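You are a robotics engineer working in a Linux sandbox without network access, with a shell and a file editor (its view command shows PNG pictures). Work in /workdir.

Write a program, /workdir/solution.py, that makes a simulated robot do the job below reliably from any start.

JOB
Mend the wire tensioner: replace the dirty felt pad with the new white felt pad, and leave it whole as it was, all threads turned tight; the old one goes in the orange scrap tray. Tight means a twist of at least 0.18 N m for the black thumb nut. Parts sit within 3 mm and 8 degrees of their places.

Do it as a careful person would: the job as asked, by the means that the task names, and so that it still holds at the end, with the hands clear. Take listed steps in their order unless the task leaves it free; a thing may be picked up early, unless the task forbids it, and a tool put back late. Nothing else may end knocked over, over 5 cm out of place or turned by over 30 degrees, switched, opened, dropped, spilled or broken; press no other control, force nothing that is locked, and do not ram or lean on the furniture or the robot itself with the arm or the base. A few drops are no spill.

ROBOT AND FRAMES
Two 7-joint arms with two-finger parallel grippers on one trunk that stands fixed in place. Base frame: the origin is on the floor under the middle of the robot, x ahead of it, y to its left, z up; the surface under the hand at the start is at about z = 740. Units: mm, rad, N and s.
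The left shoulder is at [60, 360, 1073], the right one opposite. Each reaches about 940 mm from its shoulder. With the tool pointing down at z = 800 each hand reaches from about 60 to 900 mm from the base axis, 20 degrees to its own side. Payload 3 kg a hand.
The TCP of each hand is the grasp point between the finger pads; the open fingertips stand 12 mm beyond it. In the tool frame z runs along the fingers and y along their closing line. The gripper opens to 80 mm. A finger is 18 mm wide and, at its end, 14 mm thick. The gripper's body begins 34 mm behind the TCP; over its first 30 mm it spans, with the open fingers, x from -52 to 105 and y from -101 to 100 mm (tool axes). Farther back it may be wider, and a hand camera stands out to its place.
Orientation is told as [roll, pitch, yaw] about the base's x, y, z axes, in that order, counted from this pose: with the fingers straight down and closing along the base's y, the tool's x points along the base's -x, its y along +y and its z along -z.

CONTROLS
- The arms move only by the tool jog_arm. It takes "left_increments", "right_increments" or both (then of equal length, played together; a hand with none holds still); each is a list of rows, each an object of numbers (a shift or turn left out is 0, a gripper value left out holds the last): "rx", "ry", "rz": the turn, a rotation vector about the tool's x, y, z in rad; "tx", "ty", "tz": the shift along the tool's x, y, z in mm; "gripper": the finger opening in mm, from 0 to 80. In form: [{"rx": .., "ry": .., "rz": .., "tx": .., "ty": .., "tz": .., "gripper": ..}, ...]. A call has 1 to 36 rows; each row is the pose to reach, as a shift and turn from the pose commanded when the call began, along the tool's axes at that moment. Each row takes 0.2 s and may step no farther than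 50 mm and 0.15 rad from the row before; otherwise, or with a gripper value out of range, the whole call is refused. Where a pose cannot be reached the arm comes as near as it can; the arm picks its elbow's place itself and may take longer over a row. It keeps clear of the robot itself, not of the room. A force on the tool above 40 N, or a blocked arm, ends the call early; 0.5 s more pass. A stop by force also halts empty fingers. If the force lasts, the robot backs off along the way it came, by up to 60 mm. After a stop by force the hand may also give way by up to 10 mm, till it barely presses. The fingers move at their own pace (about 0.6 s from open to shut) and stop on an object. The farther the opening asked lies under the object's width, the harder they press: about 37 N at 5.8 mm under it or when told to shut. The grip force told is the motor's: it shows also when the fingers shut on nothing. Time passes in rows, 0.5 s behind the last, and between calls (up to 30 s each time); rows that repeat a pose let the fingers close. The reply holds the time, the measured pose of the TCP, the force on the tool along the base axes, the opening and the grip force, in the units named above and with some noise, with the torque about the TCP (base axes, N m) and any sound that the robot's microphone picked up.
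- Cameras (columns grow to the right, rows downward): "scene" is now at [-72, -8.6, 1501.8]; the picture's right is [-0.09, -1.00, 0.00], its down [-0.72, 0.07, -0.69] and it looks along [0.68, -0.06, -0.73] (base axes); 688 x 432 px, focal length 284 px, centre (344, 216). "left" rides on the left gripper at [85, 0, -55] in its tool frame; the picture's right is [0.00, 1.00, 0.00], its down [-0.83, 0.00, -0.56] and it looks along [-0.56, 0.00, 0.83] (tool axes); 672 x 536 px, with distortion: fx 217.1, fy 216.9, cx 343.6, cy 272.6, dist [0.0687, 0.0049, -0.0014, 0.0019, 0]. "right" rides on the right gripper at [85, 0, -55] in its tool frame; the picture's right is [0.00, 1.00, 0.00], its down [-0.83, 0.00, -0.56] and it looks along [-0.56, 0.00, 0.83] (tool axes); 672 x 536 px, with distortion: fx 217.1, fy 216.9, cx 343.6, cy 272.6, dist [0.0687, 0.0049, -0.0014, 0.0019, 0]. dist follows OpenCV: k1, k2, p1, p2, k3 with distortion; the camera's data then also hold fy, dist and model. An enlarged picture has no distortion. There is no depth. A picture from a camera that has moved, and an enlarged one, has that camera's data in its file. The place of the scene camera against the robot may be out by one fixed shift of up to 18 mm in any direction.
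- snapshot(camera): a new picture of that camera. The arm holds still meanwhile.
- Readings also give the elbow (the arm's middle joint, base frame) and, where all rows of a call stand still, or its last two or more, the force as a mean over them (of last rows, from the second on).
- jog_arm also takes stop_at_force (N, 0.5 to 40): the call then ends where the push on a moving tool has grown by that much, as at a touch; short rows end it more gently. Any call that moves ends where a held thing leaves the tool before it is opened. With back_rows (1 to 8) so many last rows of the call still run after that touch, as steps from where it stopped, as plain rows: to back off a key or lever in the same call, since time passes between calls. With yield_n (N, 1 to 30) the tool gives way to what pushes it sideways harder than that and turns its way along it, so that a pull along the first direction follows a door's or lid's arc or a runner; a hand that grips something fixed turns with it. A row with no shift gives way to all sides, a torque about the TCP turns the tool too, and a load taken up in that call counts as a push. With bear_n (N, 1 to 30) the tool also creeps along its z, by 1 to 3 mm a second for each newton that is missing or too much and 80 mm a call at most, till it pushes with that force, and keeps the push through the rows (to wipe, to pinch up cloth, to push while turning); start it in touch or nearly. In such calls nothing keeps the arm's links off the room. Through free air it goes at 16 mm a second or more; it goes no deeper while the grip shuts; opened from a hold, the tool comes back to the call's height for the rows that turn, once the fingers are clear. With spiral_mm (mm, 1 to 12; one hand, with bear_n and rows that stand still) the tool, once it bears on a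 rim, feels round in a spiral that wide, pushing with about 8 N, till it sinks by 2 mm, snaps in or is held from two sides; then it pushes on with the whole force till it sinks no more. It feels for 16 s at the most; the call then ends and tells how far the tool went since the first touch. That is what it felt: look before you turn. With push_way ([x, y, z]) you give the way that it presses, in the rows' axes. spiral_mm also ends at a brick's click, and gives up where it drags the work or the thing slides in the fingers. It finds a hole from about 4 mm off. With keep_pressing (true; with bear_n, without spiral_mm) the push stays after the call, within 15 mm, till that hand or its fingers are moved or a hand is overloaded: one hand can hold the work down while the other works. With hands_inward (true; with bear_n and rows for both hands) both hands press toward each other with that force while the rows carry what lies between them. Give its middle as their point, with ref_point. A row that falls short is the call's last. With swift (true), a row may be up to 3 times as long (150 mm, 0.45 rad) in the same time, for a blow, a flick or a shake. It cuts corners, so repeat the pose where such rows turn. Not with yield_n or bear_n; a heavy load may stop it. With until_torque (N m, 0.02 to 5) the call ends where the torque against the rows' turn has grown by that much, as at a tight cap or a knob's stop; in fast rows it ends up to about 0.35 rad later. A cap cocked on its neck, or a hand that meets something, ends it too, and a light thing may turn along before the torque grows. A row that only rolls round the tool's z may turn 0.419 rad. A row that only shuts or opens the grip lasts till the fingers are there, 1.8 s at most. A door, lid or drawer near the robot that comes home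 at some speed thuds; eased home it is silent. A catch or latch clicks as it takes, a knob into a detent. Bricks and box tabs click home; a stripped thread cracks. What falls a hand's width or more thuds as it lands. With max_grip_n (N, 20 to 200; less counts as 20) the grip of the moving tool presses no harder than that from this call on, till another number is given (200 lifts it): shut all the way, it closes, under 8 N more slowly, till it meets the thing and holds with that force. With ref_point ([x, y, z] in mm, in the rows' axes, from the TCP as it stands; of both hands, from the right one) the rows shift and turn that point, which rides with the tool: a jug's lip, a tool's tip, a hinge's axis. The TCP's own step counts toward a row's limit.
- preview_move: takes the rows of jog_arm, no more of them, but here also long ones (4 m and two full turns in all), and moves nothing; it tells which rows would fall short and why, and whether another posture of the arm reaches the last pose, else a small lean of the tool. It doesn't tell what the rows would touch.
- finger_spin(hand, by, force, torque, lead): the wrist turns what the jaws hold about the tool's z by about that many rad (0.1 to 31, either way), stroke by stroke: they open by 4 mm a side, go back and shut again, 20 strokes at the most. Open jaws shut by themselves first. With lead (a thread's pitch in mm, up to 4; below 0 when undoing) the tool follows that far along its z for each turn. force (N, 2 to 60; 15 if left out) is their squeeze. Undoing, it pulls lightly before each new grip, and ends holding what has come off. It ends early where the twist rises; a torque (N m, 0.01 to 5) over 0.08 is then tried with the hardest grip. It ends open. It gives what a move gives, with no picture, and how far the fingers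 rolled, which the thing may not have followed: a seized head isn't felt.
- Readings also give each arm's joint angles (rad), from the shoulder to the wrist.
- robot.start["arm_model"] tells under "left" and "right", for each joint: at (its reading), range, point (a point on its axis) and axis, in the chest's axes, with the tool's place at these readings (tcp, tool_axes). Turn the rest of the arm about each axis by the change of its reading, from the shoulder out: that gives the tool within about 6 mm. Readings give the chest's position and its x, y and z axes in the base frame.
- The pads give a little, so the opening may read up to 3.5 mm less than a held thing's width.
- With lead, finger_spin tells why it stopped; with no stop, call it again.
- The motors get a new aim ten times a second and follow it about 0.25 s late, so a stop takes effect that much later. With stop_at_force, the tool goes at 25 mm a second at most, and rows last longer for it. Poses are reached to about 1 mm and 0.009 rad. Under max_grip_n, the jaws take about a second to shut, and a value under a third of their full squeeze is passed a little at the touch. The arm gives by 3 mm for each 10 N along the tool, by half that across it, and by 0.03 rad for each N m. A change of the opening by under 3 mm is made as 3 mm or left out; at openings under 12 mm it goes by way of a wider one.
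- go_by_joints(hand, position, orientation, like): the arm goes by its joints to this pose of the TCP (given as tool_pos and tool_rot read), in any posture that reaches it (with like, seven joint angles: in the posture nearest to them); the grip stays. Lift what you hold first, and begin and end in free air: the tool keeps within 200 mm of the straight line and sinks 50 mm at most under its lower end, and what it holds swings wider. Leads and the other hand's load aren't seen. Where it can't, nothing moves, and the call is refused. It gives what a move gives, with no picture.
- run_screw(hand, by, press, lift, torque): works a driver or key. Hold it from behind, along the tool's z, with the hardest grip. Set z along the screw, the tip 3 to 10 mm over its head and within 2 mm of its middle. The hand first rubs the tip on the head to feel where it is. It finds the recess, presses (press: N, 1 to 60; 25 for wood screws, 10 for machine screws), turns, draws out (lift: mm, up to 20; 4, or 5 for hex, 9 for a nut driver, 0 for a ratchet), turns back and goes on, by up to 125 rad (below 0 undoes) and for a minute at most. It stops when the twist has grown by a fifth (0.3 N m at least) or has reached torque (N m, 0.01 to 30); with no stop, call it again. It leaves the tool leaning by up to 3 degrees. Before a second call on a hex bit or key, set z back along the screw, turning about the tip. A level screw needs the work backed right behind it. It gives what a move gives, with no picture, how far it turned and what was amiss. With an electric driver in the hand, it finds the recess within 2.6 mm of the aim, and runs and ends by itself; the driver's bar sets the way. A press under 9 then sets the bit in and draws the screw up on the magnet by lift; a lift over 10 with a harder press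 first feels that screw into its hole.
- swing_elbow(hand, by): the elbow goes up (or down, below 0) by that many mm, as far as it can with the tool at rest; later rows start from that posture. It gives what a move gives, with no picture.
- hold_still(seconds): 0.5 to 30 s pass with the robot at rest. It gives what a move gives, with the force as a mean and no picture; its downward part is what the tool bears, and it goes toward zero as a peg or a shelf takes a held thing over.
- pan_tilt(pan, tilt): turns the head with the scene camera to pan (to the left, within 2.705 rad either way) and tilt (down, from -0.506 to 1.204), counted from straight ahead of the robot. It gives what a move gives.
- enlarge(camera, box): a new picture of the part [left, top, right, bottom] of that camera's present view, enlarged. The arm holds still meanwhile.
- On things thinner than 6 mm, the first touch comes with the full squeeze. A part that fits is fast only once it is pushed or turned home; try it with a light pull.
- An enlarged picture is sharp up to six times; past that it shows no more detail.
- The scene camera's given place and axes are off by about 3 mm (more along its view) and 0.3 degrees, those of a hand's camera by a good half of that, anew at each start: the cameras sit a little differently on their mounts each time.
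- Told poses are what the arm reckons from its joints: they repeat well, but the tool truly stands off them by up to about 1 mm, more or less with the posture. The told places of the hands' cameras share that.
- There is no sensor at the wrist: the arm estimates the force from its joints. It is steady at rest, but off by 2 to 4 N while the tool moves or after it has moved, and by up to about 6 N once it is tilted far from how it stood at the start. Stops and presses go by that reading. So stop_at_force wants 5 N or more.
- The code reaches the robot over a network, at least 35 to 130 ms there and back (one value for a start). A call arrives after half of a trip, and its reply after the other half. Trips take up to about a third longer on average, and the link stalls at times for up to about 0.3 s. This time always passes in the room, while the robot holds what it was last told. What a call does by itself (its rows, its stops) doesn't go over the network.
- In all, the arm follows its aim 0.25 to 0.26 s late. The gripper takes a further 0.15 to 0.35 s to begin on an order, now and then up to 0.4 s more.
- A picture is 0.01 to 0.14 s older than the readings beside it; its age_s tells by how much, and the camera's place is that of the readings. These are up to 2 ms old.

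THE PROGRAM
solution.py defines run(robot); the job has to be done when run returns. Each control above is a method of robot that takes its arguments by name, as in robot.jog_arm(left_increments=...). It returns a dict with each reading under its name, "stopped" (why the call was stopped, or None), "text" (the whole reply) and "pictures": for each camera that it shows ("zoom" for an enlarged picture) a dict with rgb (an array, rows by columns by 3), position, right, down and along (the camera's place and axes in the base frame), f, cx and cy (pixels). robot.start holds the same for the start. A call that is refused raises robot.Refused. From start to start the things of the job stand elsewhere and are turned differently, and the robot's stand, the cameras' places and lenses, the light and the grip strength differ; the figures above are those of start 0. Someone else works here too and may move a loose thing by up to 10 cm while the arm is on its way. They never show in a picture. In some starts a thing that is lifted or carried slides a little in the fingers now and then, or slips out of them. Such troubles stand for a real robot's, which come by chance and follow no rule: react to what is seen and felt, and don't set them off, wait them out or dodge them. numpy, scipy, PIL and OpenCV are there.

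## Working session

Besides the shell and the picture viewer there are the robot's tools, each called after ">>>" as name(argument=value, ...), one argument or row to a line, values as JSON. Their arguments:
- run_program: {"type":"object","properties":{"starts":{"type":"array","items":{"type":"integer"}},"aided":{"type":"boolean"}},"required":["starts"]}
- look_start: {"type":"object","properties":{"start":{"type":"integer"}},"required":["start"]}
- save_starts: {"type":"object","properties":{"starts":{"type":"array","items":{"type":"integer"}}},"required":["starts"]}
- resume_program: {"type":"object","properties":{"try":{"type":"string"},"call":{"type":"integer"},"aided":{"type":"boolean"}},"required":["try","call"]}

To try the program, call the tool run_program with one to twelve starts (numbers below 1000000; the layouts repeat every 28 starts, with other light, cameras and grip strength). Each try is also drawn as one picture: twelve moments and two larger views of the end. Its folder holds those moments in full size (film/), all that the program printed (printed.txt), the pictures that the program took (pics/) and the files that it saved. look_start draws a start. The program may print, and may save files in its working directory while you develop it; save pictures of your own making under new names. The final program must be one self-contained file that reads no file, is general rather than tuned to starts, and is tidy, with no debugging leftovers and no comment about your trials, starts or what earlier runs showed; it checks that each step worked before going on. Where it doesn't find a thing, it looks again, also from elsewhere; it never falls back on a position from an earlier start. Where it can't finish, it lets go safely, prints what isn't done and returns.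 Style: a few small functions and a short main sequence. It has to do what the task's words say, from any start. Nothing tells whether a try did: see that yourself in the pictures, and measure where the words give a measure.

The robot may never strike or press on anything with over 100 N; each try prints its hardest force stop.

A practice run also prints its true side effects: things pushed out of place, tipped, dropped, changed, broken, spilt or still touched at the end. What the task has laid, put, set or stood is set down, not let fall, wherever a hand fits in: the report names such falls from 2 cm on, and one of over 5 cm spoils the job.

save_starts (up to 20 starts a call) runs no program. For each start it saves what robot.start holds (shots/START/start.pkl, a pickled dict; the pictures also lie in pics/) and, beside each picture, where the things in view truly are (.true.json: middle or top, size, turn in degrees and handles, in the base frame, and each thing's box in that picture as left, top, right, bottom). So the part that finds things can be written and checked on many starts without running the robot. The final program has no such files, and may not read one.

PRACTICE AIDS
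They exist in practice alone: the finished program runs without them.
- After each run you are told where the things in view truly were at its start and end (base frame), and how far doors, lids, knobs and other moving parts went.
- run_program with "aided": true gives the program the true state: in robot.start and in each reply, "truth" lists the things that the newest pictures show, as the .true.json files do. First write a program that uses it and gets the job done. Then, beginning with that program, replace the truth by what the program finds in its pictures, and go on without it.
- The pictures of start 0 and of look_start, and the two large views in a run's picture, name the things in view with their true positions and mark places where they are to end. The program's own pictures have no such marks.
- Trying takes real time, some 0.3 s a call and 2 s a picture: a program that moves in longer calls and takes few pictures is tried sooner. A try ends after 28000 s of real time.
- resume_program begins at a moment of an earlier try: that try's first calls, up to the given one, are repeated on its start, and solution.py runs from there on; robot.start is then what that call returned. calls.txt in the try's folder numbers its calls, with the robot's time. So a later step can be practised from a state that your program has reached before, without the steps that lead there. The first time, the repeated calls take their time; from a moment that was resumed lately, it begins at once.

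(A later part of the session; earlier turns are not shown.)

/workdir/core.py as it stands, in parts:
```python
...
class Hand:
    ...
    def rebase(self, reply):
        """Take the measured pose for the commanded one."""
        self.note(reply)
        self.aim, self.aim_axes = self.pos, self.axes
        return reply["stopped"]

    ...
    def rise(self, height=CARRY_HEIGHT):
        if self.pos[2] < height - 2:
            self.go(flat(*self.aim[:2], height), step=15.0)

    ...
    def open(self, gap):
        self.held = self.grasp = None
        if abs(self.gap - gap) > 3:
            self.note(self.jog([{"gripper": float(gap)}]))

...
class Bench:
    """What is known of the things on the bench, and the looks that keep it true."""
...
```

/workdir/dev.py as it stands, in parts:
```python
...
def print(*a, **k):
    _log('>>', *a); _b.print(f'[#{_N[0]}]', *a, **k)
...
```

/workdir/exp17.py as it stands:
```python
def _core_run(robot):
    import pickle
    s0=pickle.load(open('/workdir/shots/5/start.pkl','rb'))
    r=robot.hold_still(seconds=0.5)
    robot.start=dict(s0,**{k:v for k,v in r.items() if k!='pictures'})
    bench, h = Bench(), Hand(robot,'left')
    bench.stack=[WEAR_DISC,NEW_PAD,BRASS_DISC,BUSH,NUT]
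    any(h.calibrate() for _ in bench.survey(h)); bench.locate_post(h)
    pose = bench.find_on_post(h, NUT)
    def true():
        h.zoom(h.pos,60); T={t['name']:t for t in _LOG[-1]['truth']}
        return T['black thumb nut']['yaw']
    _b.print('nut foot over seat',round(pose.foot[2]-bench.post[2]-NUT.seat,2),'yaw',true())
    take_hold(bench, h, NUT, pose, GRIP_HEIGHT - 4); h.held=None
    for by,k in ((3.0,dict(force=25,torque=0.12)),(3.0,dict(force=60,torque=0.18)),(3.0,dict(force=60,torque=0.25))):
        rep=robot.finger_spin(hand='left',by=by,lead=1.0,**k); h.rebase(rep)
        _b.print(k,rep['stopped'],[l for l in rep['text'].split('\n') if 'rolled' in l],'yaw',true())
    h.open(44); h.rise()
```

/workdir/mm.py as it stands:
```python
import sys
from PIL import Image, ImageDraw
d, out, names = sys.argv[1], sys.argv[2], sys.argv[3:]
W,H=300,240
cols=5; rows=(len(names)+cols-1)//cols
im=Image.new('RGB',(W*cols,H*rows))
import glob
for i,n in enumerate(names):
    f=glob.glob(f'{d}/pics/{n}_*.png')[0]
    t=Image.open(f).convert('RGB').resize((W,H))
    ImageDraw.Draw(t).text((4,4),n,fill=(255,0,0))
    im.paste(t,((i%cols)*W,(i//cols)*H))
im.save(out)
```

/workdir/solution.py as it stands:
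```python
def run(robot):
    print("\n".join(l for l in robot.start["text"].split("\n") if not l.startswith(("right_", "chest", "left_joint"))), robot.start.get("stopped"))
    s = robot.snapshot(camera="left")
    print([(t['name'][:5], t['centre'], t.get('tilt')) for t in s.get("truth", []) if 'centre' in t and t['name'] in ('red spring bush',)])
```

>>> resume_program(
  try="runs/039_start335",
  call=48,
  aided=true,
)

```text
start 335: the program ran to its end; ended at 254 s after 1 calls; force stops 0; side effects: wt spring is still touched; picture: runs/041_start335/film.png
truly, at the start (base frame, mm): tensioner plate middle [722.0, -16.0, 777.0], turned -97.0 degrees; pink wear disc middle [727.0, 24.0, 770.0], turned -97.0 degrees; white felt pad middle [665.0, 302.0, 750.0], turned -89.0 degrees; brass pressure disc middle [727.0, 24.0, 787.0], turned -97.0 degrees; red spring bush middle [727.0, 24.0, 799.0], turned -97.0 degrees; large wire pulley middle [734.0, -46.0, 774.0], turned -97.0 degrees; small wire pulley middle [695.0, -86.0, 774.0], turned -97.0 degrees; black thumb nut middle [727.0, 24.0, 813.0], turned -97.0 degrees; blue axle cap middle [734.0, -46.0, 788.0], turned -97.0 degrees; blue axle cap middle [695.0, -86.0, 788.0], turned -97.0 degrees; dirty felt pad middle [727.0, 24.0, 778.0], turned -97.0 degrees; orange scrap tray top [651.0, -230.0, 744.0], turned -71.0 degrees; spares board middle [665.0, 302.0, 743.0], turned -89.0 degrees; orange scrap tray middle [651.0, -230.0, 751.0], turned -71.0 degrees; tensioner leaflet middle [914.0, 26.0, 873.0], turned -89.0 degrees
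truly, at the end (base frame, mm): tensioner plate middle [721.0, -16.0, 777.0], turned -97.0 degrees; pink wear disc middle [726.0, 24.0, 770.0], turned -97.0 degrees; white felt pad middle [665.0, 302.0, 750.0], turned -89.0 degrees; brass pressure disc middle [726.0, 24.0, 787.0], turned -97.0 degrees; red spring bush middle [612.0, -32.0, 761.0], turned -142.0 degrees; large wire pulley middle [734.0, -45.0, 774.0], turned -97.0 degrees; small wire pulley middle [695.0, -86.0, 774.0], turned -97.0 degrees; black thumb nut middle [628.0, 55.0, 747.0], turned -147.0 degrees; blue axle cap middle [734.0, -45.0, 788.0], turned -97.0 degrees; blue axle cap middle [695.0, -86.0, 788.0], turned -97.0 degrees; dirty felt pad middle [726.0, 24.0, 778.0], turned -97.0 degrees; orange scrap tray top [651.0, -230.0, 744.0], turned -71.0 degrees; orange scrap tray middle [651.0, -230.0, 751.0], turned -71.0 degrees; tensioner leaflet middle [914.0, 26.0, 873.0], turned -89.0 degrees; spares board middle [665.0, 302.0, 743.0], turned -89.0 degrees; blue work t-shirt middle [918.0, -341.0, 786.0], its own corners (two of the hem, then the upper outer ends) [[1017.0, -384.0, 742.0], [985.0, -366.0, 741.0], [1015.0, -302.0, 770.0], [1015.0, -316.0, 744.0]], the middle of its top edge [860.0, -319.0, 818.0], 12% lying open
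time_s: 253.5
left_tool_pos: [612.0, -31.5, 766.9]
left_tool_rot: [-0.005, 0.0, 0.003]
left_ft_force: [-0.8, 0.9, 1.4]
left_moment: [-0.18, -0.1, -0.11]
left_finger_gap: 19.2
left_grip_force: 38.4
left_elbow: [305.9, 209.8, 1226.2]
left joints allow a turn about the tool's z of: [4.712, -1.92] None
[('red s', [612.0, -32.0, 761.0], 0)]
```

```bash
cd /workdir; python - <<'EOF'
s=open('exp17.py').read()
s=s.replace("    bench, h = Bench()","    robot.start['pictures']=robot.snapshot(camera='left')['pictures']\n    bench, h = Bench()")
open('exp20.py','w').write(s)
EOF
cat core.py dev.py exp20.py > solution.py; python mm.py runs/039_start325 pics/m325.png 076 082 085 087 089 091 093 095 098 251
```

```text
(no output)
```

>>> resume_program(
  try="runs/039_start320",
  call=233,
  aided=true,
)

```text
start 320: the program ran to its end; ended at 765 s after 27 calls; force stops 0; side effects: none; picture: runs/042_start320/film.png
truly, at the start (base frame, mm): tensioner plate middle [409.0, -165.0, 777.0], turned -121.0 degrees; pink wear disc middle [430.0, -131.0, 770.0], turned -121.0 degrees; white felt pad middle [590.0, 173.0, 750.0], turned -92.0 degrees; brass pressure disc middle [430.0, -131.0, 787.0], turned -121.0 degrees; red spring bush middle [430.0, -131.0, 799.0], turned -121.0 degrees; large wire pulley middle [409.0, -198.0, 774.0], turned -121.0 degrees; small wire pulley middle [356.0, -219.0, 774.0], turned -121.0 degrees; black thumb nut middle [430.0, -131.0, 813.0], turned -121.0 degrees; blue axle cap middle [409.0, -198.0, 788.0], turned -121.0 degrees; blue axle cap middle [356.0, -219.0, 788.0], turned -121.0 degrees; dirty felt pad middle [430.0, -131.0, 778.0], turned -121.0 degrees; orange scrap tray top [601.0, -324.0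, 744.0], turned -81.0 degrees; orange scrap tray middle [601.0, -324.0, 751.0], turned -81.0 degrees; tensioner leaflet middle [863.0, -32.0, 873.0], turned -94.0 degrees; spares board middle [590.0, 173.0, 743.0], turned -92.0 degrees; blue work t-shirt middle [868.0, -441.0, 786.0], its own corners (two of the hem, then the upper outer ends) [[967.0, -484.0, 742.0], [935.0, -466.0, 741.0], [965.0, -402.0, 770.0], [965.0, -416.0, 744.0]], the middle of its top edge [810.0, -419.0, 818.0], 12% lying open
truly, at the end (base frame, mm): tensioner plate middle [409.0, -165.0, 777.0], turned -120.0 degrees; pink wear disc middle [429.0, -130.0, 770.0], turned -121.0 degrees; white felt pad middle [430.0, -130.0, 778.0], turned -70.0 degrees; brass pressure disc middle [430.0, -130.0, 787.0], turned -123.0 degrees; red spring bush middle [429.0, -131.0, 799.0], turned -121.0 degrees; large wire pulley middle [409.0, -197.0, 774.0], turned -120.0 degrees; small wire pulley middle [357.0, -218.0, 774.0], turned -120.0 degrees; black thumb nut middle [429.0, -130.0, 813.0], turned -86.0 degrees; blue axle cap middle [409.0, -197.0, 788.0], turned -120.0 degrees; blue axle cap middle [357.0, -218.0, 788.0], turned -120.0 degrees; dirty felt pad middle [603.0, -324.0, 748.0], turned -146.0 degrees; orange scrap tray top [602.0, -324.0, 744.0], turned -81.0 degrees; orange scrap tray middle [602.0, -324.0, 751.0], turned -81.0 degrees; spares board middle [590.0, 173.0, 743.0], turned -92.0 degrees; tensioner leaflet middle [863.0, -32.0, 873.0], turned -94.0 degrees; blue work t-shirt middle [868.0, -441.0, 786.0], its own corners (two of the hem, then the upper outer ends) [[967.0, -484.0, 742.0], [935.0, -466.0, 741.0], [965.0, -402.0, 770.0], [965.0, -416.0, 744.0]], the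 middle of its top edge [810.0, -419.0, 818.0], 12% lying open
nut foot over seat 0.3 yaw -87.0
{'force': 25, 'torque': 0.12} the twist at the wrist rose to the torque asked for ['fingers rolled: 0.035'] yaw -84.0
{'force': 60, 'torque': 0.18} the twist at the wrist rose to the torque asked for ['fingers rolled: 0.017'] yaw -85.0
{'force': 60, 'torque': 0.25} the twist at the wrist rose to the torque asked for ['fingers rolled: 0.017'] yaw -86.0
```

>>> resume_program(
  try="runs/039_start325",
  call=227,
  aided=true,
)

```text
start 325: the program ran to its end; ended at 748 s after 27 calls; force stops 0; side effects: none; picture: runs/043_start325/film.png
truly, at the start (base frame, mm): tensioner plate middle [545.0, -12.0, 777.0], turned -69.0 degrees; pink wear disc middle [531.0, 25.0, 770.0], turned -69.0 degrees; white felt pad middle [610.0, 183.0, 750.0], turned -90.0 degrees; brass pressure disc middle [531.0, 25.0, 787.0], turned -69.0 degrees; red spring bush middle [531.0, 25.0, 799.0], turned -69.0 degrees; large wire pulley middle [570.0, -33.0, 774.0], turned -69.0 degrees; small wire pulley middle [554.0, -87.0, 774.0], turned -69.0 degrees; black thumb nut middle [531.0, 25.0, 813.0], turned -69.0 degrees; blue axle cap middle [570.0, -33.0, 788.0], turned -69.0 degrees; blue axle cap middle [554.0, -87.0, 788.0], turned -69.0 degrees; dirty felt pad middle [531.0, 25.0, 778.0], turned -69.0 degrees; orange scrap tray top [586.0, -335.0, 744.0], turned -104.0 degrees; spares board middle [610.0, 183.0, 743.0], turned -90.0 degrees; orange scrap tray middle [586.0, -335.0, 751.0], turned -104.0 degrees
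truly, at the end (base frame, mm): tensioner plate middle [544.0, -12.0, 777.0], turned -69.0 degrees; pink wear disc middle [530.0, 25.0, 770.0], turned -69.0 degrees; white felt pad middle [530.0, 25.0, 778.0], turned -112.0 degrees; brass pressure disc middle [530.0, 25.0, 787.0], turned -82.0 degrees; red spring bush middle [530.0, 25.0, 799.0], turned -69.0 degrees; large wire pulley middle [569.0, -32.0, 774.0], turned -69.0 degrees; small wire pulley middle [554.0, -87.0, 774.0], turned -69.0 degrees; black thumb nut middle [530.0, 25.0, 813.0], turned -167.0 degrees; blue axle cap middle [569.0, -32.0, 788.0], turned -69.0 degrees; blue axle cap middle [554.0, -87.0, 788.0], turned -69.0 degrees; dirty felt pad middle [589.0, -336.0, 748.0], turned -58.0 degrees; orange scrap tray top [586.0, -335.0, 744.0], turned -104.0 degrees; spares board middle [610.0, 183.0, 743.0], turned -90.0 degrees; orange scrap tray middle [586.0, -335.0, 751.0], turned -104.0 degrees; tensioner leaflet middle [860.0, -53.0, 873.0], turned -91.0 degrees; blue work t-shirt middle [868.0, -441.0, 786.0], its own corners (two of the hem, then the upper outer ends) [[967.0, -484.0, 742.0], [935.0, -466.0, 741.0], [965.0, -402.0, 770.0], [965.0, -416.0, 744.0]], the middle of its top edge [810.0, -419.0, 818.0], 12% lying open
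nut foot over seat 0.61 yaw -167.0
{'force': 25, 'torque': 0.12} the twist at the wrist rose to the torque asked for ['fingers rolled: 0.0'] yaw -167.0
{'force': 60, 'torque': 0.18} the twist at the wrist rose to the torque asked for ['fingers rolled: 0.0'] yaw -167.0
{'force': 60, 'torque': 0.25} the twist at the wrist rose to the torque asked for ['fingers rolled: 0.0'] yaw -167.0
```

View /workdir/pics/m325.png

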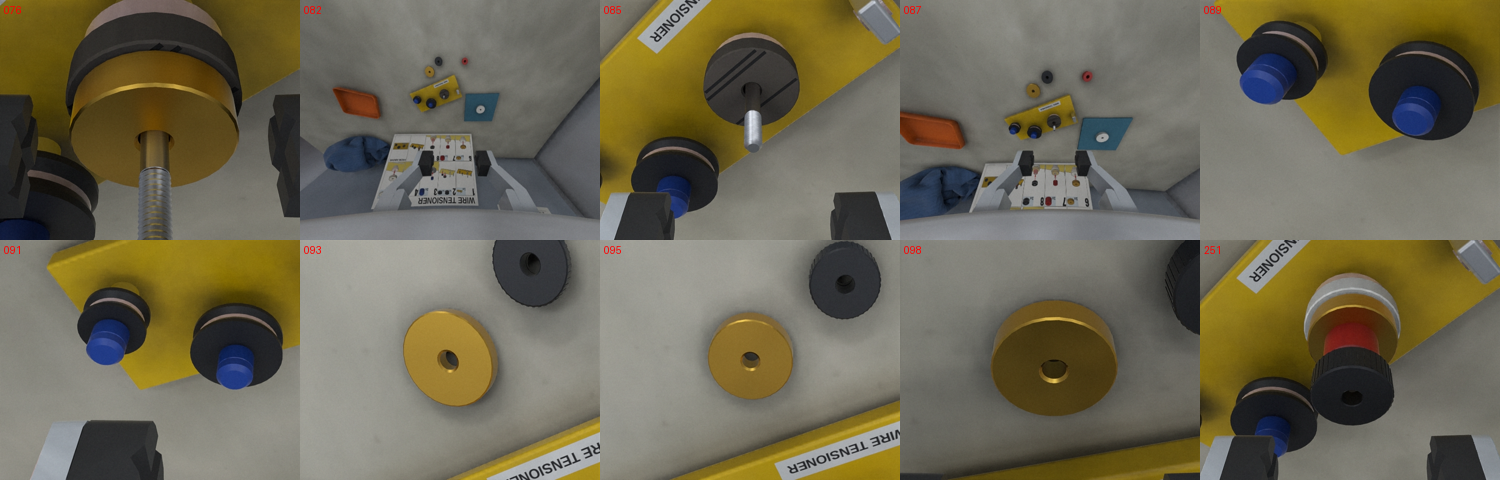

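```bash
cd /workdir; python - <<'EOF'
s=open('exp20.py').read()
s=s.replace("(3.0,dict(force=25,torque=0.12)),","").replace("h.held=None\n","h.held=None; _b.print('gripped, yaw',true())\n")
s=s.replace("_b.print(k,rep['stopped'],[l for l in rep['text'].split('\\n') if 'rolled' in l],'yaw',true())","_b.print(k['torque'],'stop' if rep['stopped'] else 'NO STOP','yaw',true())")
open('exp21.py','w').write(s)
EOF
cat exp21.py | tail -6; cat core.py dev.py exp21.py > solution.py
```

```text
    _b.print('nut foot over seat',round(pose.foot[2]-bench.post[2]-NUT.seat,2),'yaw',true())
    take_hold(bench, h, NUT, pose, GRIP_HEIGHT - 4); h.held=None; _b.print('gripped, yaw',true())
    for by,k in ((3.0,dict(force=60,torque=0.18)),(3.0,dict(force=60,torque=0.25))):
        rep=robot.finger_spin(hand='left',by=by,lead=1.0,**k); h.rebase(rep)
        _b.print(k['torque'],'stop' if rep['stopped'] else 'NO STOP','yaw',true())
    h.open(44); h.rise()
```

>>> resume_program(
  try="runs/039_start310",
  call=244,
  aided=true,
)

```text
start 310: the program ran to its end; ended at 782 s after 26 calls; force stops 0; side effects: none; picture: runs/044_start310/film.png
truly, at the start (base frame, mm): tensioner plate middle [649.0, -36.0, 777.0], turned -58.0 degrees; pink wear disc middle [628.0, -2.0, 770.0], turned -58.0 degrees; white felt pad middle [645.0, 227.0, 750.0], turned -89.0 degrees; brass pressure disc middle [628.0, -2.0, 787.0], turned -58.0 degrees; red spring bush middle [628.0, -2.0, 799.0], turned -58.0 degrees; large wire pulley middle [677.0, -51.0, 774.0], turned -58.0 degrees; small wire pulley middle [672.0, -107.0, 774.0], turned -58.0 degrees; black thumb nut middle [628.0, -2.0, 813.0], turned -58.0 degrees; blue axle cap middle [677.0, -51.0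, 788.0], turned -58.0 degrees; blue axle cap middle [672.0, -107.0, 788.0], turned -58.0 degrees; dirty felt pad middle [628.0, -2.0, 778.0], turned -58.0 degrees; orange scrap tray top [662.0, -254.0, 744.0], turned -119.0 degrees; spares board middle [645.0, 227.0, 743.0], turned -89.0 degrees; orange scrap tray middle [662.0, -254.0, 751.0], turned -119.0 degrees
truly, at the end (base frame, mm): tensioner plate middle [649.0, -35.0, 777.0], turned -58.0 degrees; pink wear disc middle [628.0, -2.0, 770.0], turned -58.0 degrees; white felt pad middle [628.0, -2.0, 778.0], turned -105.0 degrees; brass pressure disc middle [628.0, -1.0, 787.0], turned -53.0 degrees; red spring bush middle [628.0, -2.0, 799.0], turned -58.0 degrees; large wire pulley middle [677.0, -51.0, 774.0], turned -58.0 degrees; small wire pulley middle [672.0, -107.0, 774.0], turned -58.0 degrees; black thumb nut middle [628.0, -1.0, 813.0], turned -90.0 degrees; blue axle cap middle [677.0, -51.0, 788.0], turned -58.0 degrees; blue axle cap middle [672.0, -107.0, 788.0], turned -58.0 degrees; dirty felt pad middle [666.0, -255.0, 748.0], turned -43.0 degrees; orange scrap tray top [663.0, -254.0, 744.0], turned -119.0 degrees; spares board middle [645.0, 227.0, 743.0], turned -89.0 degrees; orange scrap tray middle [663.0, -254.0, 751.0], turned -119.0 degrees; tensioner leaflet middle [920.0, -28.0, 873.0], turned -88.0 degrees
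nut foot over seat 0.87 yaw -88.0
gripped, yaw -88.0
0.18 stop yaw -88.0
0.25 stop yaw -90.0
```

>>> resume_program(
  try="runs/039_start311",
  call=219,
  aided=true,
)

```text
start 311: the program ran to its end; ended at 759 s after 25 calls; force stops 0; side effects: none; picture: runs/045_start311/film.png
truly, at the start (base frame, mm): tensioner plate middle [722.0, 14.0, 777.0], turned -97.0 degrees; pink wear disc middle [727.0, 54.0, 770.0], turned -97.0 degrees; white felt pad middle [667.0, 297.0, 750.0], turned -91.0 degrees; brass pressure disc middle [727.0, 54.0, 787.0], turned -97.0 degrees; red spring bush middle [727.0, 54.0, 799.0], turned -97.0 degrees; large wire pulley middle [734.0, -15.0, 774.0], turned -97.0 degrees; small wire pulley middle [695.0, -56.0, 774.0], turned -97.0 degrees; black thumb nut middle [727.0, 54.0, 813.0], turned -97.0 degrees; blue axle cap middle [734.0, -15.0, 788.0], turned -97.0 degrees; blue axle cap middle [695.0, -56.0, 788.0], turned -97.0 degrees; dirty felt pad middle [727.0, 54.0, 778.0], turned -97.0 degrees; orange scrap tray top [649.0, -232.0, 744.0], turned -78.0 degrees; spares board middle [667.0, 297.0, 743.0], turned -91.0 degrees; orange scrap tray middle [649.0, -232.0, 751.0], turned -78.0 degrees; tensioner leaflet middle [910.0, 64.0, 873.0], turned -85.0 degrees
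truly, at the end (base frame, mm): tensioner plate middle [721.0, 15.0, 777.0], turned -97.0 degrees; pink wear disc middle [727.0, 54.0, 770.0], turned -97.0 degrees; white felt pad middle [727.0, 54.0, 778.0], turned -46.0 degrees; brass pressure disc middle [727.0, 54.0, 787.0], turned -97.0 degrees; red spring bush middle [727.0, 54.0, 799.0], turned -98.0 degrees; large wire pulley middle [734.0, -15.0, 774.0], turned -97.0 degrees; small wire pulley middle [695.0, -55.0, 774.0], turned -97.0 degrees; black thumb nut middle [726.0, 54.0, 813.0], turned -131.0 degrees; blue axle cap middle [734.0, -15.0, 788.0], turned -97.0 degrees; blue axle cap middle [695.0, -55.0, 788.0], turned -97.0 degrees; dirty felt pad middle [651.0, -237.0, 748.0], turned -143.0 degrees; orange scrap tray top [649.0, -232.0, 744.0], turned -78.0 degrees; tensioner leaflet middle [910.0, 64.0, 873.0], turned -85.0 degrees; spares board middle [667.0, 297.0, 743.0], turned -91.0 degrees; orange scrap tray middle [649.0, -232.0, 751.0], turned -78.0 degrees; blue work t-shirt middle [918.0, -341.0, 786.0], its own corners (two of the hem, then the upper outer ends) [[1017.0, -384.0, 742.0], [985.0, -366.0, 741.0], [1015.0, -302.0, 770.0], [1015.0, -316.0, 744.0]], the middle of its top edge [860.0, -319.0, 818.0], 12% lying open
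nut foot over seat 0.38 yaw -137.0
gripped, yaw -137.0
0.18 stop yaw -137.0
0.25 stop yaw -131.0
```

>>> resume_program(
  try="runs/039_start312",
  call=221,
  aided=true,
)

```text
start 312: the program ran to its end; ended at 777 s after 26 calls; force stops 0; side effects: none; picture: runs/046_start312/film.png
truly, at the start (base frame, mm): tensioner plate middle [450.0, -21.0, 777.0], turned -92.0 degrees; pink wear disc middle [452.0, 19.0, 770.0], turned -92.0 degrees; white felt pad middle [619.0, 252.0, 750.0], turned -98.0 degrees; brass pressure disc middle [452.0, 19.0, 787.0], turned -92.0 degrees; red spring bush middle [452.0, 19.0, 799.0], turned -92.0 degrees; large wire pulley middle [465.0, -50.0, 774.0], turned -92.0 degrees; small wire pulley middle [429.0, -94.0, 774.0], turned -92.0 degrees; black thumb nut middle [452.0, 19.0, 813.0], turned -92.0 degrees; blue axle cap middle [465.0, -50.0, 788.0], turned -92.0 degrees; blue axle cap middle [429.0, -94.0, 788.0], turned -92.0 degrees; dirty felt pad middle [452.0, 19.0, 778.0], turned -92.0 degrees; orange scrap tray top [612.0, -250.0, 744.0], turned -109.0 degrees; orange scrap tray middle [612.0, -250.0, 751.0], turned -109.0 degrees; spares board middle [619.0, 252.0, 743.0], turned -98.0 degrees; tensioner leaflet middle [869.0, -10.0, 873.0], turned -93.0 degrees; blue work t-shirt middle [868.0, -391.0, 786.0], its own corners (two of the hem, then the upper outer ends) [[967.0, -434.0, 742.0], [935.0, -416.0, 741.0], [965.0, -352.0, 770.0], [965.0, -366.0, 744.0]], the middle of its top edge [810.0, -369.0, 818.0], 12% lying open
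truly, at the end (base frame, mm): tensioner plate middle [449.0, -20.0, 777.0], turned -91.0 degrees; pink wear disc middle [450.0, 20.0, 770.0], turned -93.0 degrees; white felt pad middle [450.0, 20.0, 778.0], turned -154.0 degrees; brass pressure disc middle [450.0, 20.0, 787.0], turned -91.0 degrees; red spring bush middle [449.0, 20.0, 799.0], turned -91.0 degrees; large wire pulley middle [464.0, -48.0, 774.0], turned -91.0 degrees; small wire pulley middle [429.0, -92.0, 774.0], turned -91.0 degrees; black thumb nut middle [449.0, 20.0, 813.0], turned -123.0 degrees; blue axle cap middle [464.0, -48.0, 788.0], turned -91.0 degrees; blue axle cap middle [429.0, -92.0, 788.0], turned -91.0 degrees; dirty felt pad middle [616.0, -251.0, 748.0], turned -145.0 degrees; orange scrap tray top [613.0, -250.0, 744.0], turned -109.0 degrees; spares board middle [619.0, 252.0, 743.0], turned -98.0 degrees; orange scrap tray middle [613.0, -250.0, 751.0], turned -109.0 degrees; tensioner leaflet middle [869.0, -10.0, 873.0], turned -93.0 degrees; blue work t-shirt middle [868.0, -391.0, 786.0], its own corners (two of the hem, then the upper outer ends) [[967.0, -434.0, 742.0], [935.0, -416.0, 741.0], [965.0, -352.0, 770.0], [965.0, -366.0, 744.0]], the middle of its top edge [810.0, -369.0, 818.0], 12% lying open
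nut foot over seat 0.34 yaw -122.0
gripped, yaw -122.0
0.18 stop yaw -123.0
0.25 stop yaw -123.0
```

>>> resume_program(
  try="runs/039_start314",
  call=218,
  aided=true,
)

```text
start 314: the program ran to its end; ended at 740 s after 27 calls; force stops 0; side effects: none; picture: runs/047_start314/film.png
truly, at the start (base frame, mm): tensioner plate middle [756.0, 73.0, 777.0], turned -31.0 degrees; pink wear disc middle [722.0, 94.0, 770.0], turned -31.0 degrees; white felt pad middle [755.0, 277.0, 750.0], turned -76.0 degrees; brass pressure disc middle [722.0, 94.0, 787.0], turned -31.0 degrees; red spring bush middle [722.0, 94.0, 799.0], turned -31.0 degrees; large wire pulley middle [789.0, 73.0, 774.0], turned -31.0 degrees; small wire pulley middle [810.0, 20.0, 774.0], turned -31.0 degrees; black thumb nut middle [722.0, 94.0, 813.0], turned -31.0 degrees; blue axle cap middle [789.0, 73.0, 788.0], turned -31.0 degrees; blue axle cap middle [810.0, 20.0, 788.0], turned -31.0 degrees; dirty felt pad middle [722.0, 94.0, 778.0], turned -31.0 degrees; orange scrap tray top [787.0, -223.0, 744.0], turned -71.0 degrees; orange scrap tray middle [787.0, -223.0, 751.0], turned -71.0 degrees; spares board middle [755.0, 277.0, 743.0], turned -76.0 degrees
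truly, at the end (base frame, mm): tensioner plate middle [756.0, 73.0, 777.0], turned -31.0 degrees; pink wear disc middle [722.0, 94.0, 770.0], turned -31.0 degrees; white felt pad middle [722.0, 94.0, 778.0], turned -76.0 degrees; brass pressure disc middle [722.0, 94.0, 787.0], turned -31.0 degrees; red spring bush middle [722.0, 94.0, 799.0], turned -31.0 degrees; large wire pulley middle [788.0, 73.0, 774.0], turned -31.0 degrees; small wire pulley middle [809.0, 20.0, 774.0], turned -31.0 degrees; black thumb nut middle [722.0, 94.0, 813.0], turned -60.0 degrees; blue axle cap middle [788.0, 73.0, 788.0], turned -31.0 degrees; blue axle cap middle [809.0, 20.0, 788.0], turned -31.0 degrees; dirty felt pad middle [789.0, -226.0, 748.0], turned -31.0 degrees; orange scrap tray top [787.0, -223.0, 744.0], turned -71.0 degrees; spares board middle [755.0, 277.0, 743.0], turned -76.0 degrees; tensioner leaflet middle [1011.0, 35.0, 873.0], turned -93.0 degrees; orange scrap tray middle [787.0, -223.0, 751.0], turned -71.0 degrees
nut foot over seat 0.78 yaw -66.0
gripped, yaw -66.0
0.18 stop yaw -59.0
0.25 stop yaw -60.0
```

>>> resume_program(
  try="runs/039_start316",
  call=217,
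  aided=true,
)

```text
start 316: the program ran to its end; ended at 735 s after 27 calls; force stops 0; side effects: none; picture: runs/048_start316/film.png
truly, at the start (base frame, mm): tensioner plate middle [576.0, -122.0, 777.0], turned -52.0 degrees; pink wear disc middle [552.0, -91.0, 770.0], turned -52.0 degrees; white felt pad middle [625.0, 178.0, 750.0], turned -83.0 degrees; brass pressure disc middle [552.0, -91.0, 787.0], turned -52.0 degrees; red spring bush middle [552.0, -91.0, 799.0], turned -52.0 degrees; large wire pulley middle [606.0, -135.0, 774.0], turned -52.0 degrees; small wire pulley middle [607.0, -191.0, 774.0], turned -52.0 degrees; black thumb nut middle [552.0, -91.0, 813.0], turned -52.0 degrees; blue axle cap middle [606.0, -135.0, 788.0], turned -52.0 degrees; blue axle cap middle [607.0, -191.0, 788.0], turned -52.0 degrees; dirty felt pad middle [552.0, -91.0, 778.0], turned -52.0 degrees; orange scrap tray top [595.0, -341.0, 744.0], turned -84.0 degrees; spares board middle [625.0, 178.0, 743.0], turned -83.0 degrees; orange scrap tray middle [595.0, -341.0, 751.0], turned -84.0 degrees; tensioner leaflet middle [857.0, -68.0, 873.0], turned -96.0 degrees
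truly, at the end (base frame, mm): tensioner plate middle [576.0, -122.0, 777.0], turned -52.0 degrees; pink wear disc middle [552.0, -90.0, 770.0], turned -52.0 degrees; white felt pad middle [552.0, -91.0, 778.0], turned -88.0 degrees; brass pressure disc middle [552.0, -90.0, 787.0], turned -52.0 degrees; red spring bush middle [552.0, -91.0, 799.0], turned -52.0 degrees; large wire pulley middle [606.0, -134.0, 774.0], turned -52.0 degrees; small wire pulley middle [606.0, -190.0, 774.0], turned -52.0 degrees; black thumb nut middle [551.0, -90.0, 813.0], turned -87.0 degrees; blue axle cap middle [606.0, -134.0, 788.0], turned -52.0 degrees; blue axle cap middle [606.0, -191.0, 788.0], turned -52.0 degrees; dirty felt pad middle [596.0, -340.0, 748.0], turned -44.0 degrees; orange scrap tray top [595.0, -341.0, 744.0], turned -84.0 degrees; orange scrap tray middle [595.0, -341.0, 751.0], turned -84.0 degrees; spares board middle [625.0, 178.0, 743.0], turned -83.0 degrees; tensioner leaflet middle [857.0, -68.0, 873.0], turned -96.0 degrees; blue work t-shirt middle [868.0, -441.0, 786.0], its own corners (two of the hem, then the upper outer ends) [[967.0, -484.0, 742.0], [935.0, -466.0, 741.0], [965.0, -402.0, 770.0], [965.0, -416.0, 744.0]], the middle of its top edge [810.0, -419.0, 818.0], 12% lying open
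nut foot over seat 0.55 yaw -93.0
gripped, yaw -93.0
0.18 stop yaw -88.0
0.25 stop yaw -87.0
```

>>> resume_program(
  try="runs/039_start319",
  call=220,
  aided=true,
)

```text
start 319: the program ran to its end; ended at 767 s after 26 calls; force stops 0; side effects: none; picture: runs/049_start319/film.png
truly, at the start (base frame, mm): tensioner plate middle [633.0, -121.0, 777.0], turned -75.0 degrees; pink wear disc middle [623.0, -83.0, 770.0], turned -75.0 degrees; white felt pad middle [728.0, 149.0, 750.0], turned -92.0 degrees; brass pressure disc middle [623.0, -83.0, 787.0], turned -75.0 degrees; red spring bush middle [623.0, -83.0, 799.0], turned -75.0 degrees; large wire pulley middle [656.0, -144.0, 774.0], turned -75.0 degrees; small wire pulley middle [634.0, -197.0, 774.0], turned -75.0 degrees; black thumb nut middle [623.0, -83.0, 813.0], turned -75.0 degrees; blue axle cap middle [656.0, -144.0, 788.0], turned -75.0 degrees; blue axle cap middle [634.0, -197.0, 788.0], turned -75.0 degrees; dirty felt pad middle [623.0, -83.0, 778.0], turned -75.0 degrees; orange scrap tray top [692.0, -391.0, 744.0], turned -82.0 degrees; spares board middle [728.0, 149.0, 743.0], turned -92.0 degrees; orange scrap tray middle [692.0, -391.0, 751.0], turned -82.0 degrees
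truly, at the end (base frame, mm): tensioner plate middle [633.0, -121.0, 777.0], turned -75.0 degrees; pink wear disc middle [623.0, -83.0, 770.0], turned -75.0 degrees; white felt pad middle [623.0, -83.0, 778.0], turned -122.0 degrees; brass pressure disc middle [623.0, -83.0, 787.0], turned -75.0 degrees; red spring bush middle [623.0, -83.0, 799.0], turned -75.0 degrees; large wire pulley middle [655.0, -144.0, 774.0], turned -75.0 degrees; small wire pulley middle [634.0, -196.0, 774.0], turned -75.0 degrees; black thumb nut middle [623.0, -83.0, 813.0], turned -110.0 degrees; blue axle cap middle [655.0, -144.0, 788.0], turned -75.0 degrees; blue axle cap middle [634.0, -197.0, 788.0], turned -75.0 degrees; dirty felt pad middle [694.0, -391.0, 748.0], turned -44.0 degrees; orange scrap tray top [693.0, -391.0, 744.0], turned -82.0 degrees; spares board middle [728.0, 149.0, 743.0], turned -92.0 degrees; orange scrap tray middle [693.0, -391.0, 751.0], turned -82.0 degrees; tensioner leaflet middle [964.0, -116.0, 873.0], turned -87.0 degrees
nut foot over seat 0.82 yaw -109.0
gripped, yaw -109.0
0.18 stop yaw -109.0
0.25 stop yaw -110.0
```

>>> resume_program(
  try="runs/039_start321",
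  call=225,
  aided=true,
)

```text
start 321: the program ran to its end; ended at 769 s after 25 calls; force stops 0; side effects: none; picture: runs/050_start321/film.png
truly, at the start (base frame, mm): tensioner plate middle [712.0, -120.0, 777.0], turned -47.0 degrees; pink wear disc middle [685.0, -91.0, 770.0], turned -47.0 degrees; white felt pad middle [730.0, 184.0, 750.0], turned -76.0 degrees; brass pressure disc middle [685.0, -91.0, 787.0], turned -47.0 degrees; red spring bush middle [685.0, -91.0, 799.0], turned -47.0 degrees; large wire pulley middle [743.0, -129.0, 774.0], turned -47.0 degrees; small wire pulley middle [749.0, -186.0, 774.0], turned -47.0 degrees; black thumb nut middle [685.0, -91.0, 813.0], turned -47.0 degrees; blue axle cap middle [743.0, -129.0, 788.0], turned -47.0 degrees; blue axle cap middle [749.0, -186.0, 788.0], turned -47.0 degrees; dirty felt pad middle [685.0, -91.0, 778.0], turned -47.0 degrees; orange scrap tray top [686.0, -306.0, 744.0], turned -89.0 degrees; orange scrap tray middle [686.0, -306.0, 751.0], turned -89.0 degrees; spares board middle [730.0, 184.0, 743.0], turned -76.0 degrees
truly, at the end (base frame, mm): tensioner plate middle [712.0, -119.0, 777.0], turned -47.0 degrees; pink wear disc middle [684.0, -91.0, 770.0], turned -46.0 degrees; white felt pad middle [685.0, -90.0, 778.0], turned -85.0 degrees; brass pressure disc middle [685.0, -91.0, 787.0], turned -46.0 degrees; red spring bush middle [685.0, -91.0, 799.0], turned -42.0 degrees; large wire pulley middle [743.0, -129.0, 774.0], turned -47.0 degrees; small wire pulley middle [749.0, -185.0, 774.0], turned -47.0 degrees; black thumb nut middle [684.0, -90.0, 813.0], turned -78.0 degrees; blue axle cap middle [743.0, -129.0, 788.0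], turned -47.0 degrees; blue axle cap middle [749.0, -185.0, 788.0], turned -47.0 degrees; dirty felt pad middle [690.0, -306.0, 748.0], turned -38.0 degrees; orange scrap tray top [686.0, -306.0, 744.0], turned -89.0 degrees; orange scrap tray middle [686.0, -306.0, 751.0], turned -89.0 degrees; tensioner leaflet middle [969.0, -48.0, 873.0], turned -92.0 degrees; spares board middle [730.0, 184.0, 743.0], turned -76.0 degrees
nut foot over seat 0.3 yaw -78.0
gripped, yaw -78.0
0.18 stop yaw -78.0
0.25 stop yaw -78.0
```

>>> resume_program(
  try="runs/039_start323",
  call=217,
  aided=true,
)

```text
start 323: the program ran to its end; ended at 732 s after 26 calls; force stops 0; side effects: none; picture: runs/051_start323/film.png
truly, at the start (base frame, mm): tensioner plate middle [755.0, 34.0, 777.0], turned -63.0 degrees; pink wear disc middle [737.0, 69.0, 770.0], turned -63.0 degrees; white felt pad middle [782.0, 359.0, 750.0], turned -79.0 degrees; brass pressure disc middle [737.0, 69.0, 787.0], turned -63.0 degrees; red spring bush middle [737.0, 69.0, 799.0], turned -63.0 degrees; large wire pulley middle [782.0, 16.0, 774.0], turned -63.0 degrees; small wire pulley middle [773.0, -39.0, 774.0], turned -63.0 degrees; black thumb nut middle [737.0, 69.0, 813.0], turned -63.0 degrees; blue axle cap middle [782.0, 16.0, 788.0], turned -63.0 degrees; blue axle cap middle [773.0, -39.0, 788.0], turned -63.0 degrees; dirty felt pad middle [737.0, 69.0, 778.0], turned -63.0 degrees; orange scrap tray top [741.0, -189.0, 744.0], turned -77.0 degrees; orange scrap tray middle [741.0, -189.0, 751.0], turned -77.0 degrees; spares board middle [782.0, 359.0, 743.0], turned -79.0 degrees
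truly, at the end (base frame, mm): tensioner plate middle [755.0, 34.0, 777.0], turned -63.0 degrees; pink wear disc middle [737.0, 69.0, 770.0], turned -62.0 degrees; white felt pad middle [737.0, 69.0, 778.0], turned -101.0 degrees; brass pressure disc middle [737.0, 70.0, 787.0], turned -55.0 degrees; red spring bush middle [737.0, 69.0, 799.0], turned -62.0 degrees; large wire pulley middle [782.0, 16.0, 774.0], turned -63.0 degrees; small wire pulley middle [772.0, -39.0, 774.0], turned -63.0 degrees; black thumb nut middle [736.0, 69.0, 813.0], turned -84.0 degrees; blue axle cap middle [782.0, 16.0, 788.0], turned -63.0 degrees; blue axle cap middle [772.0, -39.0, 788.0], turned -63.0 degrees; dirty felt pad middle [742.0, -189.0, 748.0], turned -39.0 degrees; orange scrap tray top [741.0, -189.0, 744.0], turned -77.0 degrees; tensioner leaflet middle [1003.0, 95.0, 873.0], turned -96.0 degrees; orange scrap tray middle [741.0, -189.0, 751.0], turned -77.0 degrees; spares board middle [782.0, 359.0, 743.0], turned -79.0 degrees
nut foot over seat 1.02 yaw -87.0
gripped, yaw -87.0
0.18 stop yaw -83.0
0.25 stop yaw -84.0
```

>>> resume_program(
  try="runs/039_start330",
  call=221,
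  aided=true,
)

```text
start 330: the program ran to its end; ended at 734 s after 25 calls; force stops 0; side effects: none; picture: runs/052_start330/film.png
truly, at the start (base frame, mm): tensioner plate middle [633.0, -94.0, 777.0], turned -115.0 degrees; pink wear disc middle [650.0, -58.0, 770.0], turned -115.0 degrees; white felt pad middle [627.0, 125.0, 750.0], turned -100.0 degrees; brass pressure disc middle [650.0, -58.0, 787.0], turned -115.0 degrees; red spring bush middle [650.0, -58.0, 799.0], turned -115.0 degrees; large wire pulley middle [635.0, -126.0, 774.0], turned -115.0 degrees; small wire pulley middle [586.0, -153.0, 774.0], turned -115.0 degrees; black thumb nut middle [650.0, -58.0, 813.0], turned -115.0 degrees; blue axle cap middle [635.0, -126.0, 788.0], turned -115.0 degrees; blue axle cap middle [586.0, -153.0, 788.0], turned -115.0 degrees; dirty felt pad middle [650.0, -58.0, 778.0], turned -115.0 degrees; orange scrap tray top [585.0, -386.0, 744.0], turned -58.0 degrees; orange scrap tray middle [585.0, -386.0, 751.0], turned -58.0 degrees; spares board middle [627.0, 125.0, 743.0], turned -100.0 degrees
truly, at the end (base frame, mm): tensioner plate middle [633.0, -94.0, 777.0], turned -115.0 degrees; pink wear disc middle [650.0, -58.0, 770.0], turned -116.0 degrees; white felt pad middle [650.0, -58.0, 778.0], turned -78.0 degrees; brass pressure disc middle [650.0, -59.0, 787.0], turned -115.0 degrees; red spring bush middle [651.0, -58.0, 799.0], turned -136.0 degrees; large wire pulley middle [636.0, -126.0, 774.0], turned -115.0 degrees; small wire pulley middle [586.0, -153.0, 774.0], turned -115.0 degrees; black thumb nut middle [650.0, -58.0, 813.0], turned -148.0 degrees; blue axle cap middle [636.0, -126.0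, 788.0], turned -115.0 degrees; blue axle cap middle [586.0, -153.0, 788.0], turned -115.0 degrees; dirty felt pad middle [587.0, -389.0, 748.0], turned -141.0 degrees; orange scrap tray top [585.0, -386.0, 744.0], turned -58.0 degrees; tensioner leaflet middle [865.0, -86.0, 873.0], turned -86.0 degrees; spares board middle [627.0, 125.0, 743.0], turned -100.0 degrees; orange scrap tray middle [585.0, -386.0, 751.0], turned -58.0 degrees; blue work t-shirt middle [869.0, -491.0, 786.0], its own corners (two of the hem, then the upper outer ends) [[967.0, -534.0, 742.0], [935.0, -516.0, 741.0], [966.0, -451.0, 770.0], [965.0, -466.0, 744.0]], the middle of its top edge [810.0, -469.0, 818.0], 12% lying open
nut foot over seat 0.73 yaw -153.0
gripped, yaw -153.0
0.18 stop yaw -145.0
0.25 stop yaw -148.0
```

>>> resume_program(
  try="runs/039_start335",
  call=227,
  aided=true,
)

```text
start 335: the program ran to its end; ended at 761 s after 25 calls; force stops 1, the hardest at 40 N; side effects: none; picture: runs/053_start335/film.png
truly, at the start (base frame, mm): tensioner plate middle [722.0, -16.0, 777.0], turned -97.0 degrees; pink wear disc middle [727.0, 24.0, 770.0], turned -97.0 degrees; white felt pad middle [665.0, 302.0, 750.0], turned -89.0 degrees; brass pressure disc middle [727.0, 24.0, 787.0], turned -97.0 degrees; red spring bush middle [727.0, 24.0, 799.0], turned -97.0 degrees; large wire pulley middle [734.0, -46.0, 774.0], turned -97.0 degrees; small wire pulley middle [695.0, -86.0, 774.0], turned -97.0 degrees; black thumb nut middle [727.0, 24.0, 813.0], turned -97.0 degrees; blue axle cap middle [734.0, -46.0, 788.0], turned -97.0 degrees; blue axle cap middle [695.0, -86.0, 788.0], turned -97.0 degrees; dirty felt pad middle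 [727.0, 24.0, 778.0], turned -97.0 degrees; orange scrap tray top [651.0, -230.0, 744.0], turned -71.0 degrees; spares board middle [665.0, 302.0, 743.0], turned -89.0 degrees; orange scrap tray middle [651.0, -230.0, 751.0], turned -71.0 degrees; tensioner leaflet middle [914.0, 26.0, 873.0], turned -89.0 degrees
truly, at the end (base frame, mm): tensioner plate middle [721.0, -15.0, 777.0], turned -97.0 degrees; pink wear disc middle [726.0, 24.0, 770.0], turned -97.0 degrees; white felt pad middle [726.0, 24.0, 778.0], turned -43.0 degrees; brass pressure disc middle [725.0, 24.0, 787.0], turned -98.0 degrees; red spring bush middle [726.0, 24.0, 799.0], turned -98.0 degrees; large wire pulley middle [733.0, -45.0, 774.0], turned -97.0 degrees; small wire pulley middle [694.0, -86.0, 774.0], turned -97.0 degrees; black thumb nut middle [725.0, 24.0, 813.0], turned -131.0 degrees; blue axle cap middle [733.0, -45.0, 788.0], turned -97.0 degrees; blue axle cap middle [694.0, -86.0, 788.0], turned -97.0 degrees; dirty felt pad middle [653.0, -233.0, 748.0], turned -144.0 degrees; orange scrap tray top [651.0, -230.0, 744.0], turned -71.0 degrees; tensioner leaflet middle [914.0, 26.0, 873.0], turned -89.0 degrees; orange scrap tray middle [651.0, -230.0, 751.0], turned -71.0 degrees; spares board middle [665.0, 302.0, 743.0], turned -89.0 degrees; blue work t-shirt middle [918.0, -341.0, 786.0], its own corners (two of the hem, then the upper outer ends) [[1017.0, -384.0, 742.0], [985.0, -366.0, 741.0], [1015.0, -302.0, 770.0], [1015.0, -316.0, 744.0]], the middle of its top edge [860.0, -319.0, 818.0], 12% lying open
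nut foot over seat 0.38 yaw -137.0
gripped, yaw -137.0
0.18 stop yaw -137.0
0.25 stop yaw -131.0
```

```bash
cd /workdir; cp final_v2.py solution.py; md5sum solution.py runs/039_start335/solution.py
```

```text
8ff90de3bd1cd76802c7e1ea12bc0479  solution.py
8ff90de3bd1cd76802c7e1ea12bc0479  runs/039_start335/solution.py
```

```bash
cd /workdir; python - <<'EOF'
s=open('exp21.py').read()
head=s[:s.index("    for by,k in")]
tail='''    robot.jog_arm(left_increments=[{"gripper": 0.0}], max_grip_n=80)
    def mz(): return robot.hold_still(seconds=0.5)['left_moment'][2]
    _b.print('rest', mz(), true())
    for name, step, n in (('on', 0.015, 6), ('off', -0.1, 9), ('on', 0.05, 19)):
        out = []
        for _ in range(n):
            robot.jog_arm(left_increments=[{"rz": step * k / 3} for k in (1, 2, 3)])
            out.append(f"{true():.0f}:{mz():.2f}")
        _b.print(name, ' '.join(out))
    h.rebase(robot.hold_still(seconds=0.5)); h.open(44); h.rise()
'''
open('exp22.py','w').write(head+tail)
EOF
cat core.py dev.py exp22.py > solution.py
```

```text
(no output)
```

>>> resume_program(
  try="runs/039_start335",
  call=227,
  aided=true,
)

```text
start 335: the program ran to its end; ended at 826 s after 127 calls; force stops 0; side effects: none; picture: runs/054_start335/film.png
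truly, at the start (base frame, mm): tensioner plate middle [722.0, -16.0, 777.0], turned -97.0 degrees; pink wear disc middle [727.0, 24.0, 770.0], turned -97.0 degrees; white felt pad middle [665.0, 302.0, 750.0], turned -89.0 degrees; brass pressure disc middle [727.0, 24.0, 787.0], turned -97.0 degrees; red spring bush middle [727.0, 24.0, 799.0], turned -97.0 degrees; large wire pulley middle [734.0, -46.0, 774.0], turned -97.0 degrees; small wire pulley middle [695.0, -86.0, 774.0], turned -97.0 degrees; black thumb nut middle [727.0, 24.0, 813.0], turned -97.0 degrees; blue axle cap middle [734.0, -46.0, 788.0], turned -97.0 degrees; blue axle cap middle [695.0, -86.0, 788.0], turned -97.0 degrees; dirty felt pad middle [727.0, 24.0, 778.0], turned -97.0 degrees; orange scrap tray top [651.0, -230.0, 744.0], turned -71.0 degrees; spares board middle [665.0, 302.0, 743.0], turned -89.0 degrees; orange scrap tray middle [651.0, -230.0, 751.0], turned -71.0 degrees; tensioner leaflet middle [914.0, 26.0, 873.0], turned -89.0 degrees
truly, at the end (base frame, mm): tensioner plate middle [721.0, -15.0, 777.0], turned -97.0 degrees; pink wear disc middle [726.0, 24.0, 770.0], turned -97.0 degrees; white felt pad middle [726.0, 24.0, 778.0], turned -43.0 degrees; brass pressure disc middle [725.0, 25.0, 787.0], turned -98.0 degrees; red spring bush middle [726.0, 24.0, 799.0], turned -98.0 degrees; large wire pulley middle [733.0, -45.0, 774.0], turned -97.0 degrees; small wire pulley middle [694.0, -86.0, 774.0], turned -97.0 degrees; black thumb nut middle [725.0, 24.0, 813.0], turned -140.0 degrees; blue axle cap middle [733.0, -45.0, 788.0], turned -97.0 degrees; blue axle cap middle [694.0, -86.0, 788.0], turned -97.0 degrees; dirty felt pad middle [653.0, -233.0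, 748.0], turned -144.0 degrees; orange scrap tray top [651.0, -230.0, 744.0], turned -71.0 degrees; tensioner leaflet middle [914.0, 26.0, 873.0], turned -89.0 degrees; orange scrap tray middle [651.0, -230.0, 751.0], turned -71.0 degrees; spares board middle [665.0, 302.0, 743.0], turned -89.0 degrees; blue work t-shirt middle [918.0, -341.0, 786.0], its own corners (two of the hem, then the upper outer ends) [[1017.0, -384.0, 742.0], [985.0, -366.0, 741.0], [1015.0, -302.0, 770.0], [1015.0, -316.0, 744.0]], the middle of its top edge [860.0, -319.0, 818.0], 12% lying open
nut foot over seat 0.59 yaw -137.0
gripped, yaw -137.0
rest -0.03 -137.0
on -138:0.04 -138:0.10 -138:0.00 -138:-0.02 -138:0.11 -139:0.01
off -138:0.02 -138:0.03 -138:-0.18 -133:-0.12 -127:-0.18 -122:-0.09 -116:-0.17 -110:-0.13 -104:-0.15
on -107:-0.09 -110:-0.07 -112:0.04 -115:-0.07 -117:-0.03 -120:0.02 -122:-0.10 -124:0.03 -127:-0.03 -129:-0.03 -131:-0.02 -133:0.17 -135:-0.01 -136:0.07 -138:0.10 -139:-0.01 -140:0.23 -140:-0.11 -140:0.02
```

```bash
cd /workdir; cp final_v2.py solution.py
```

```text
(no output)
```

```bash
cd /workdir; grep -l "torque" exp*.py | tr '\n' ' '; echo; for d in runs/0[0-2]*; do if grep -qiE "torque|twist|rolled" $d/printed.txt 2>/dev/null; then echo "$d $(wc -c < $d/printed.txt) $(grep -ciE 'torque|twist|rolled' $d/printed.txt)"; fi; done | head -30
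```

```text
exp16.py exp17.py exp20.py exp21.py exp4.py exp7.py 
runs/004_start0 2295 3
runs/006_start0 8182 3
runs/009_start0 1739 10
```

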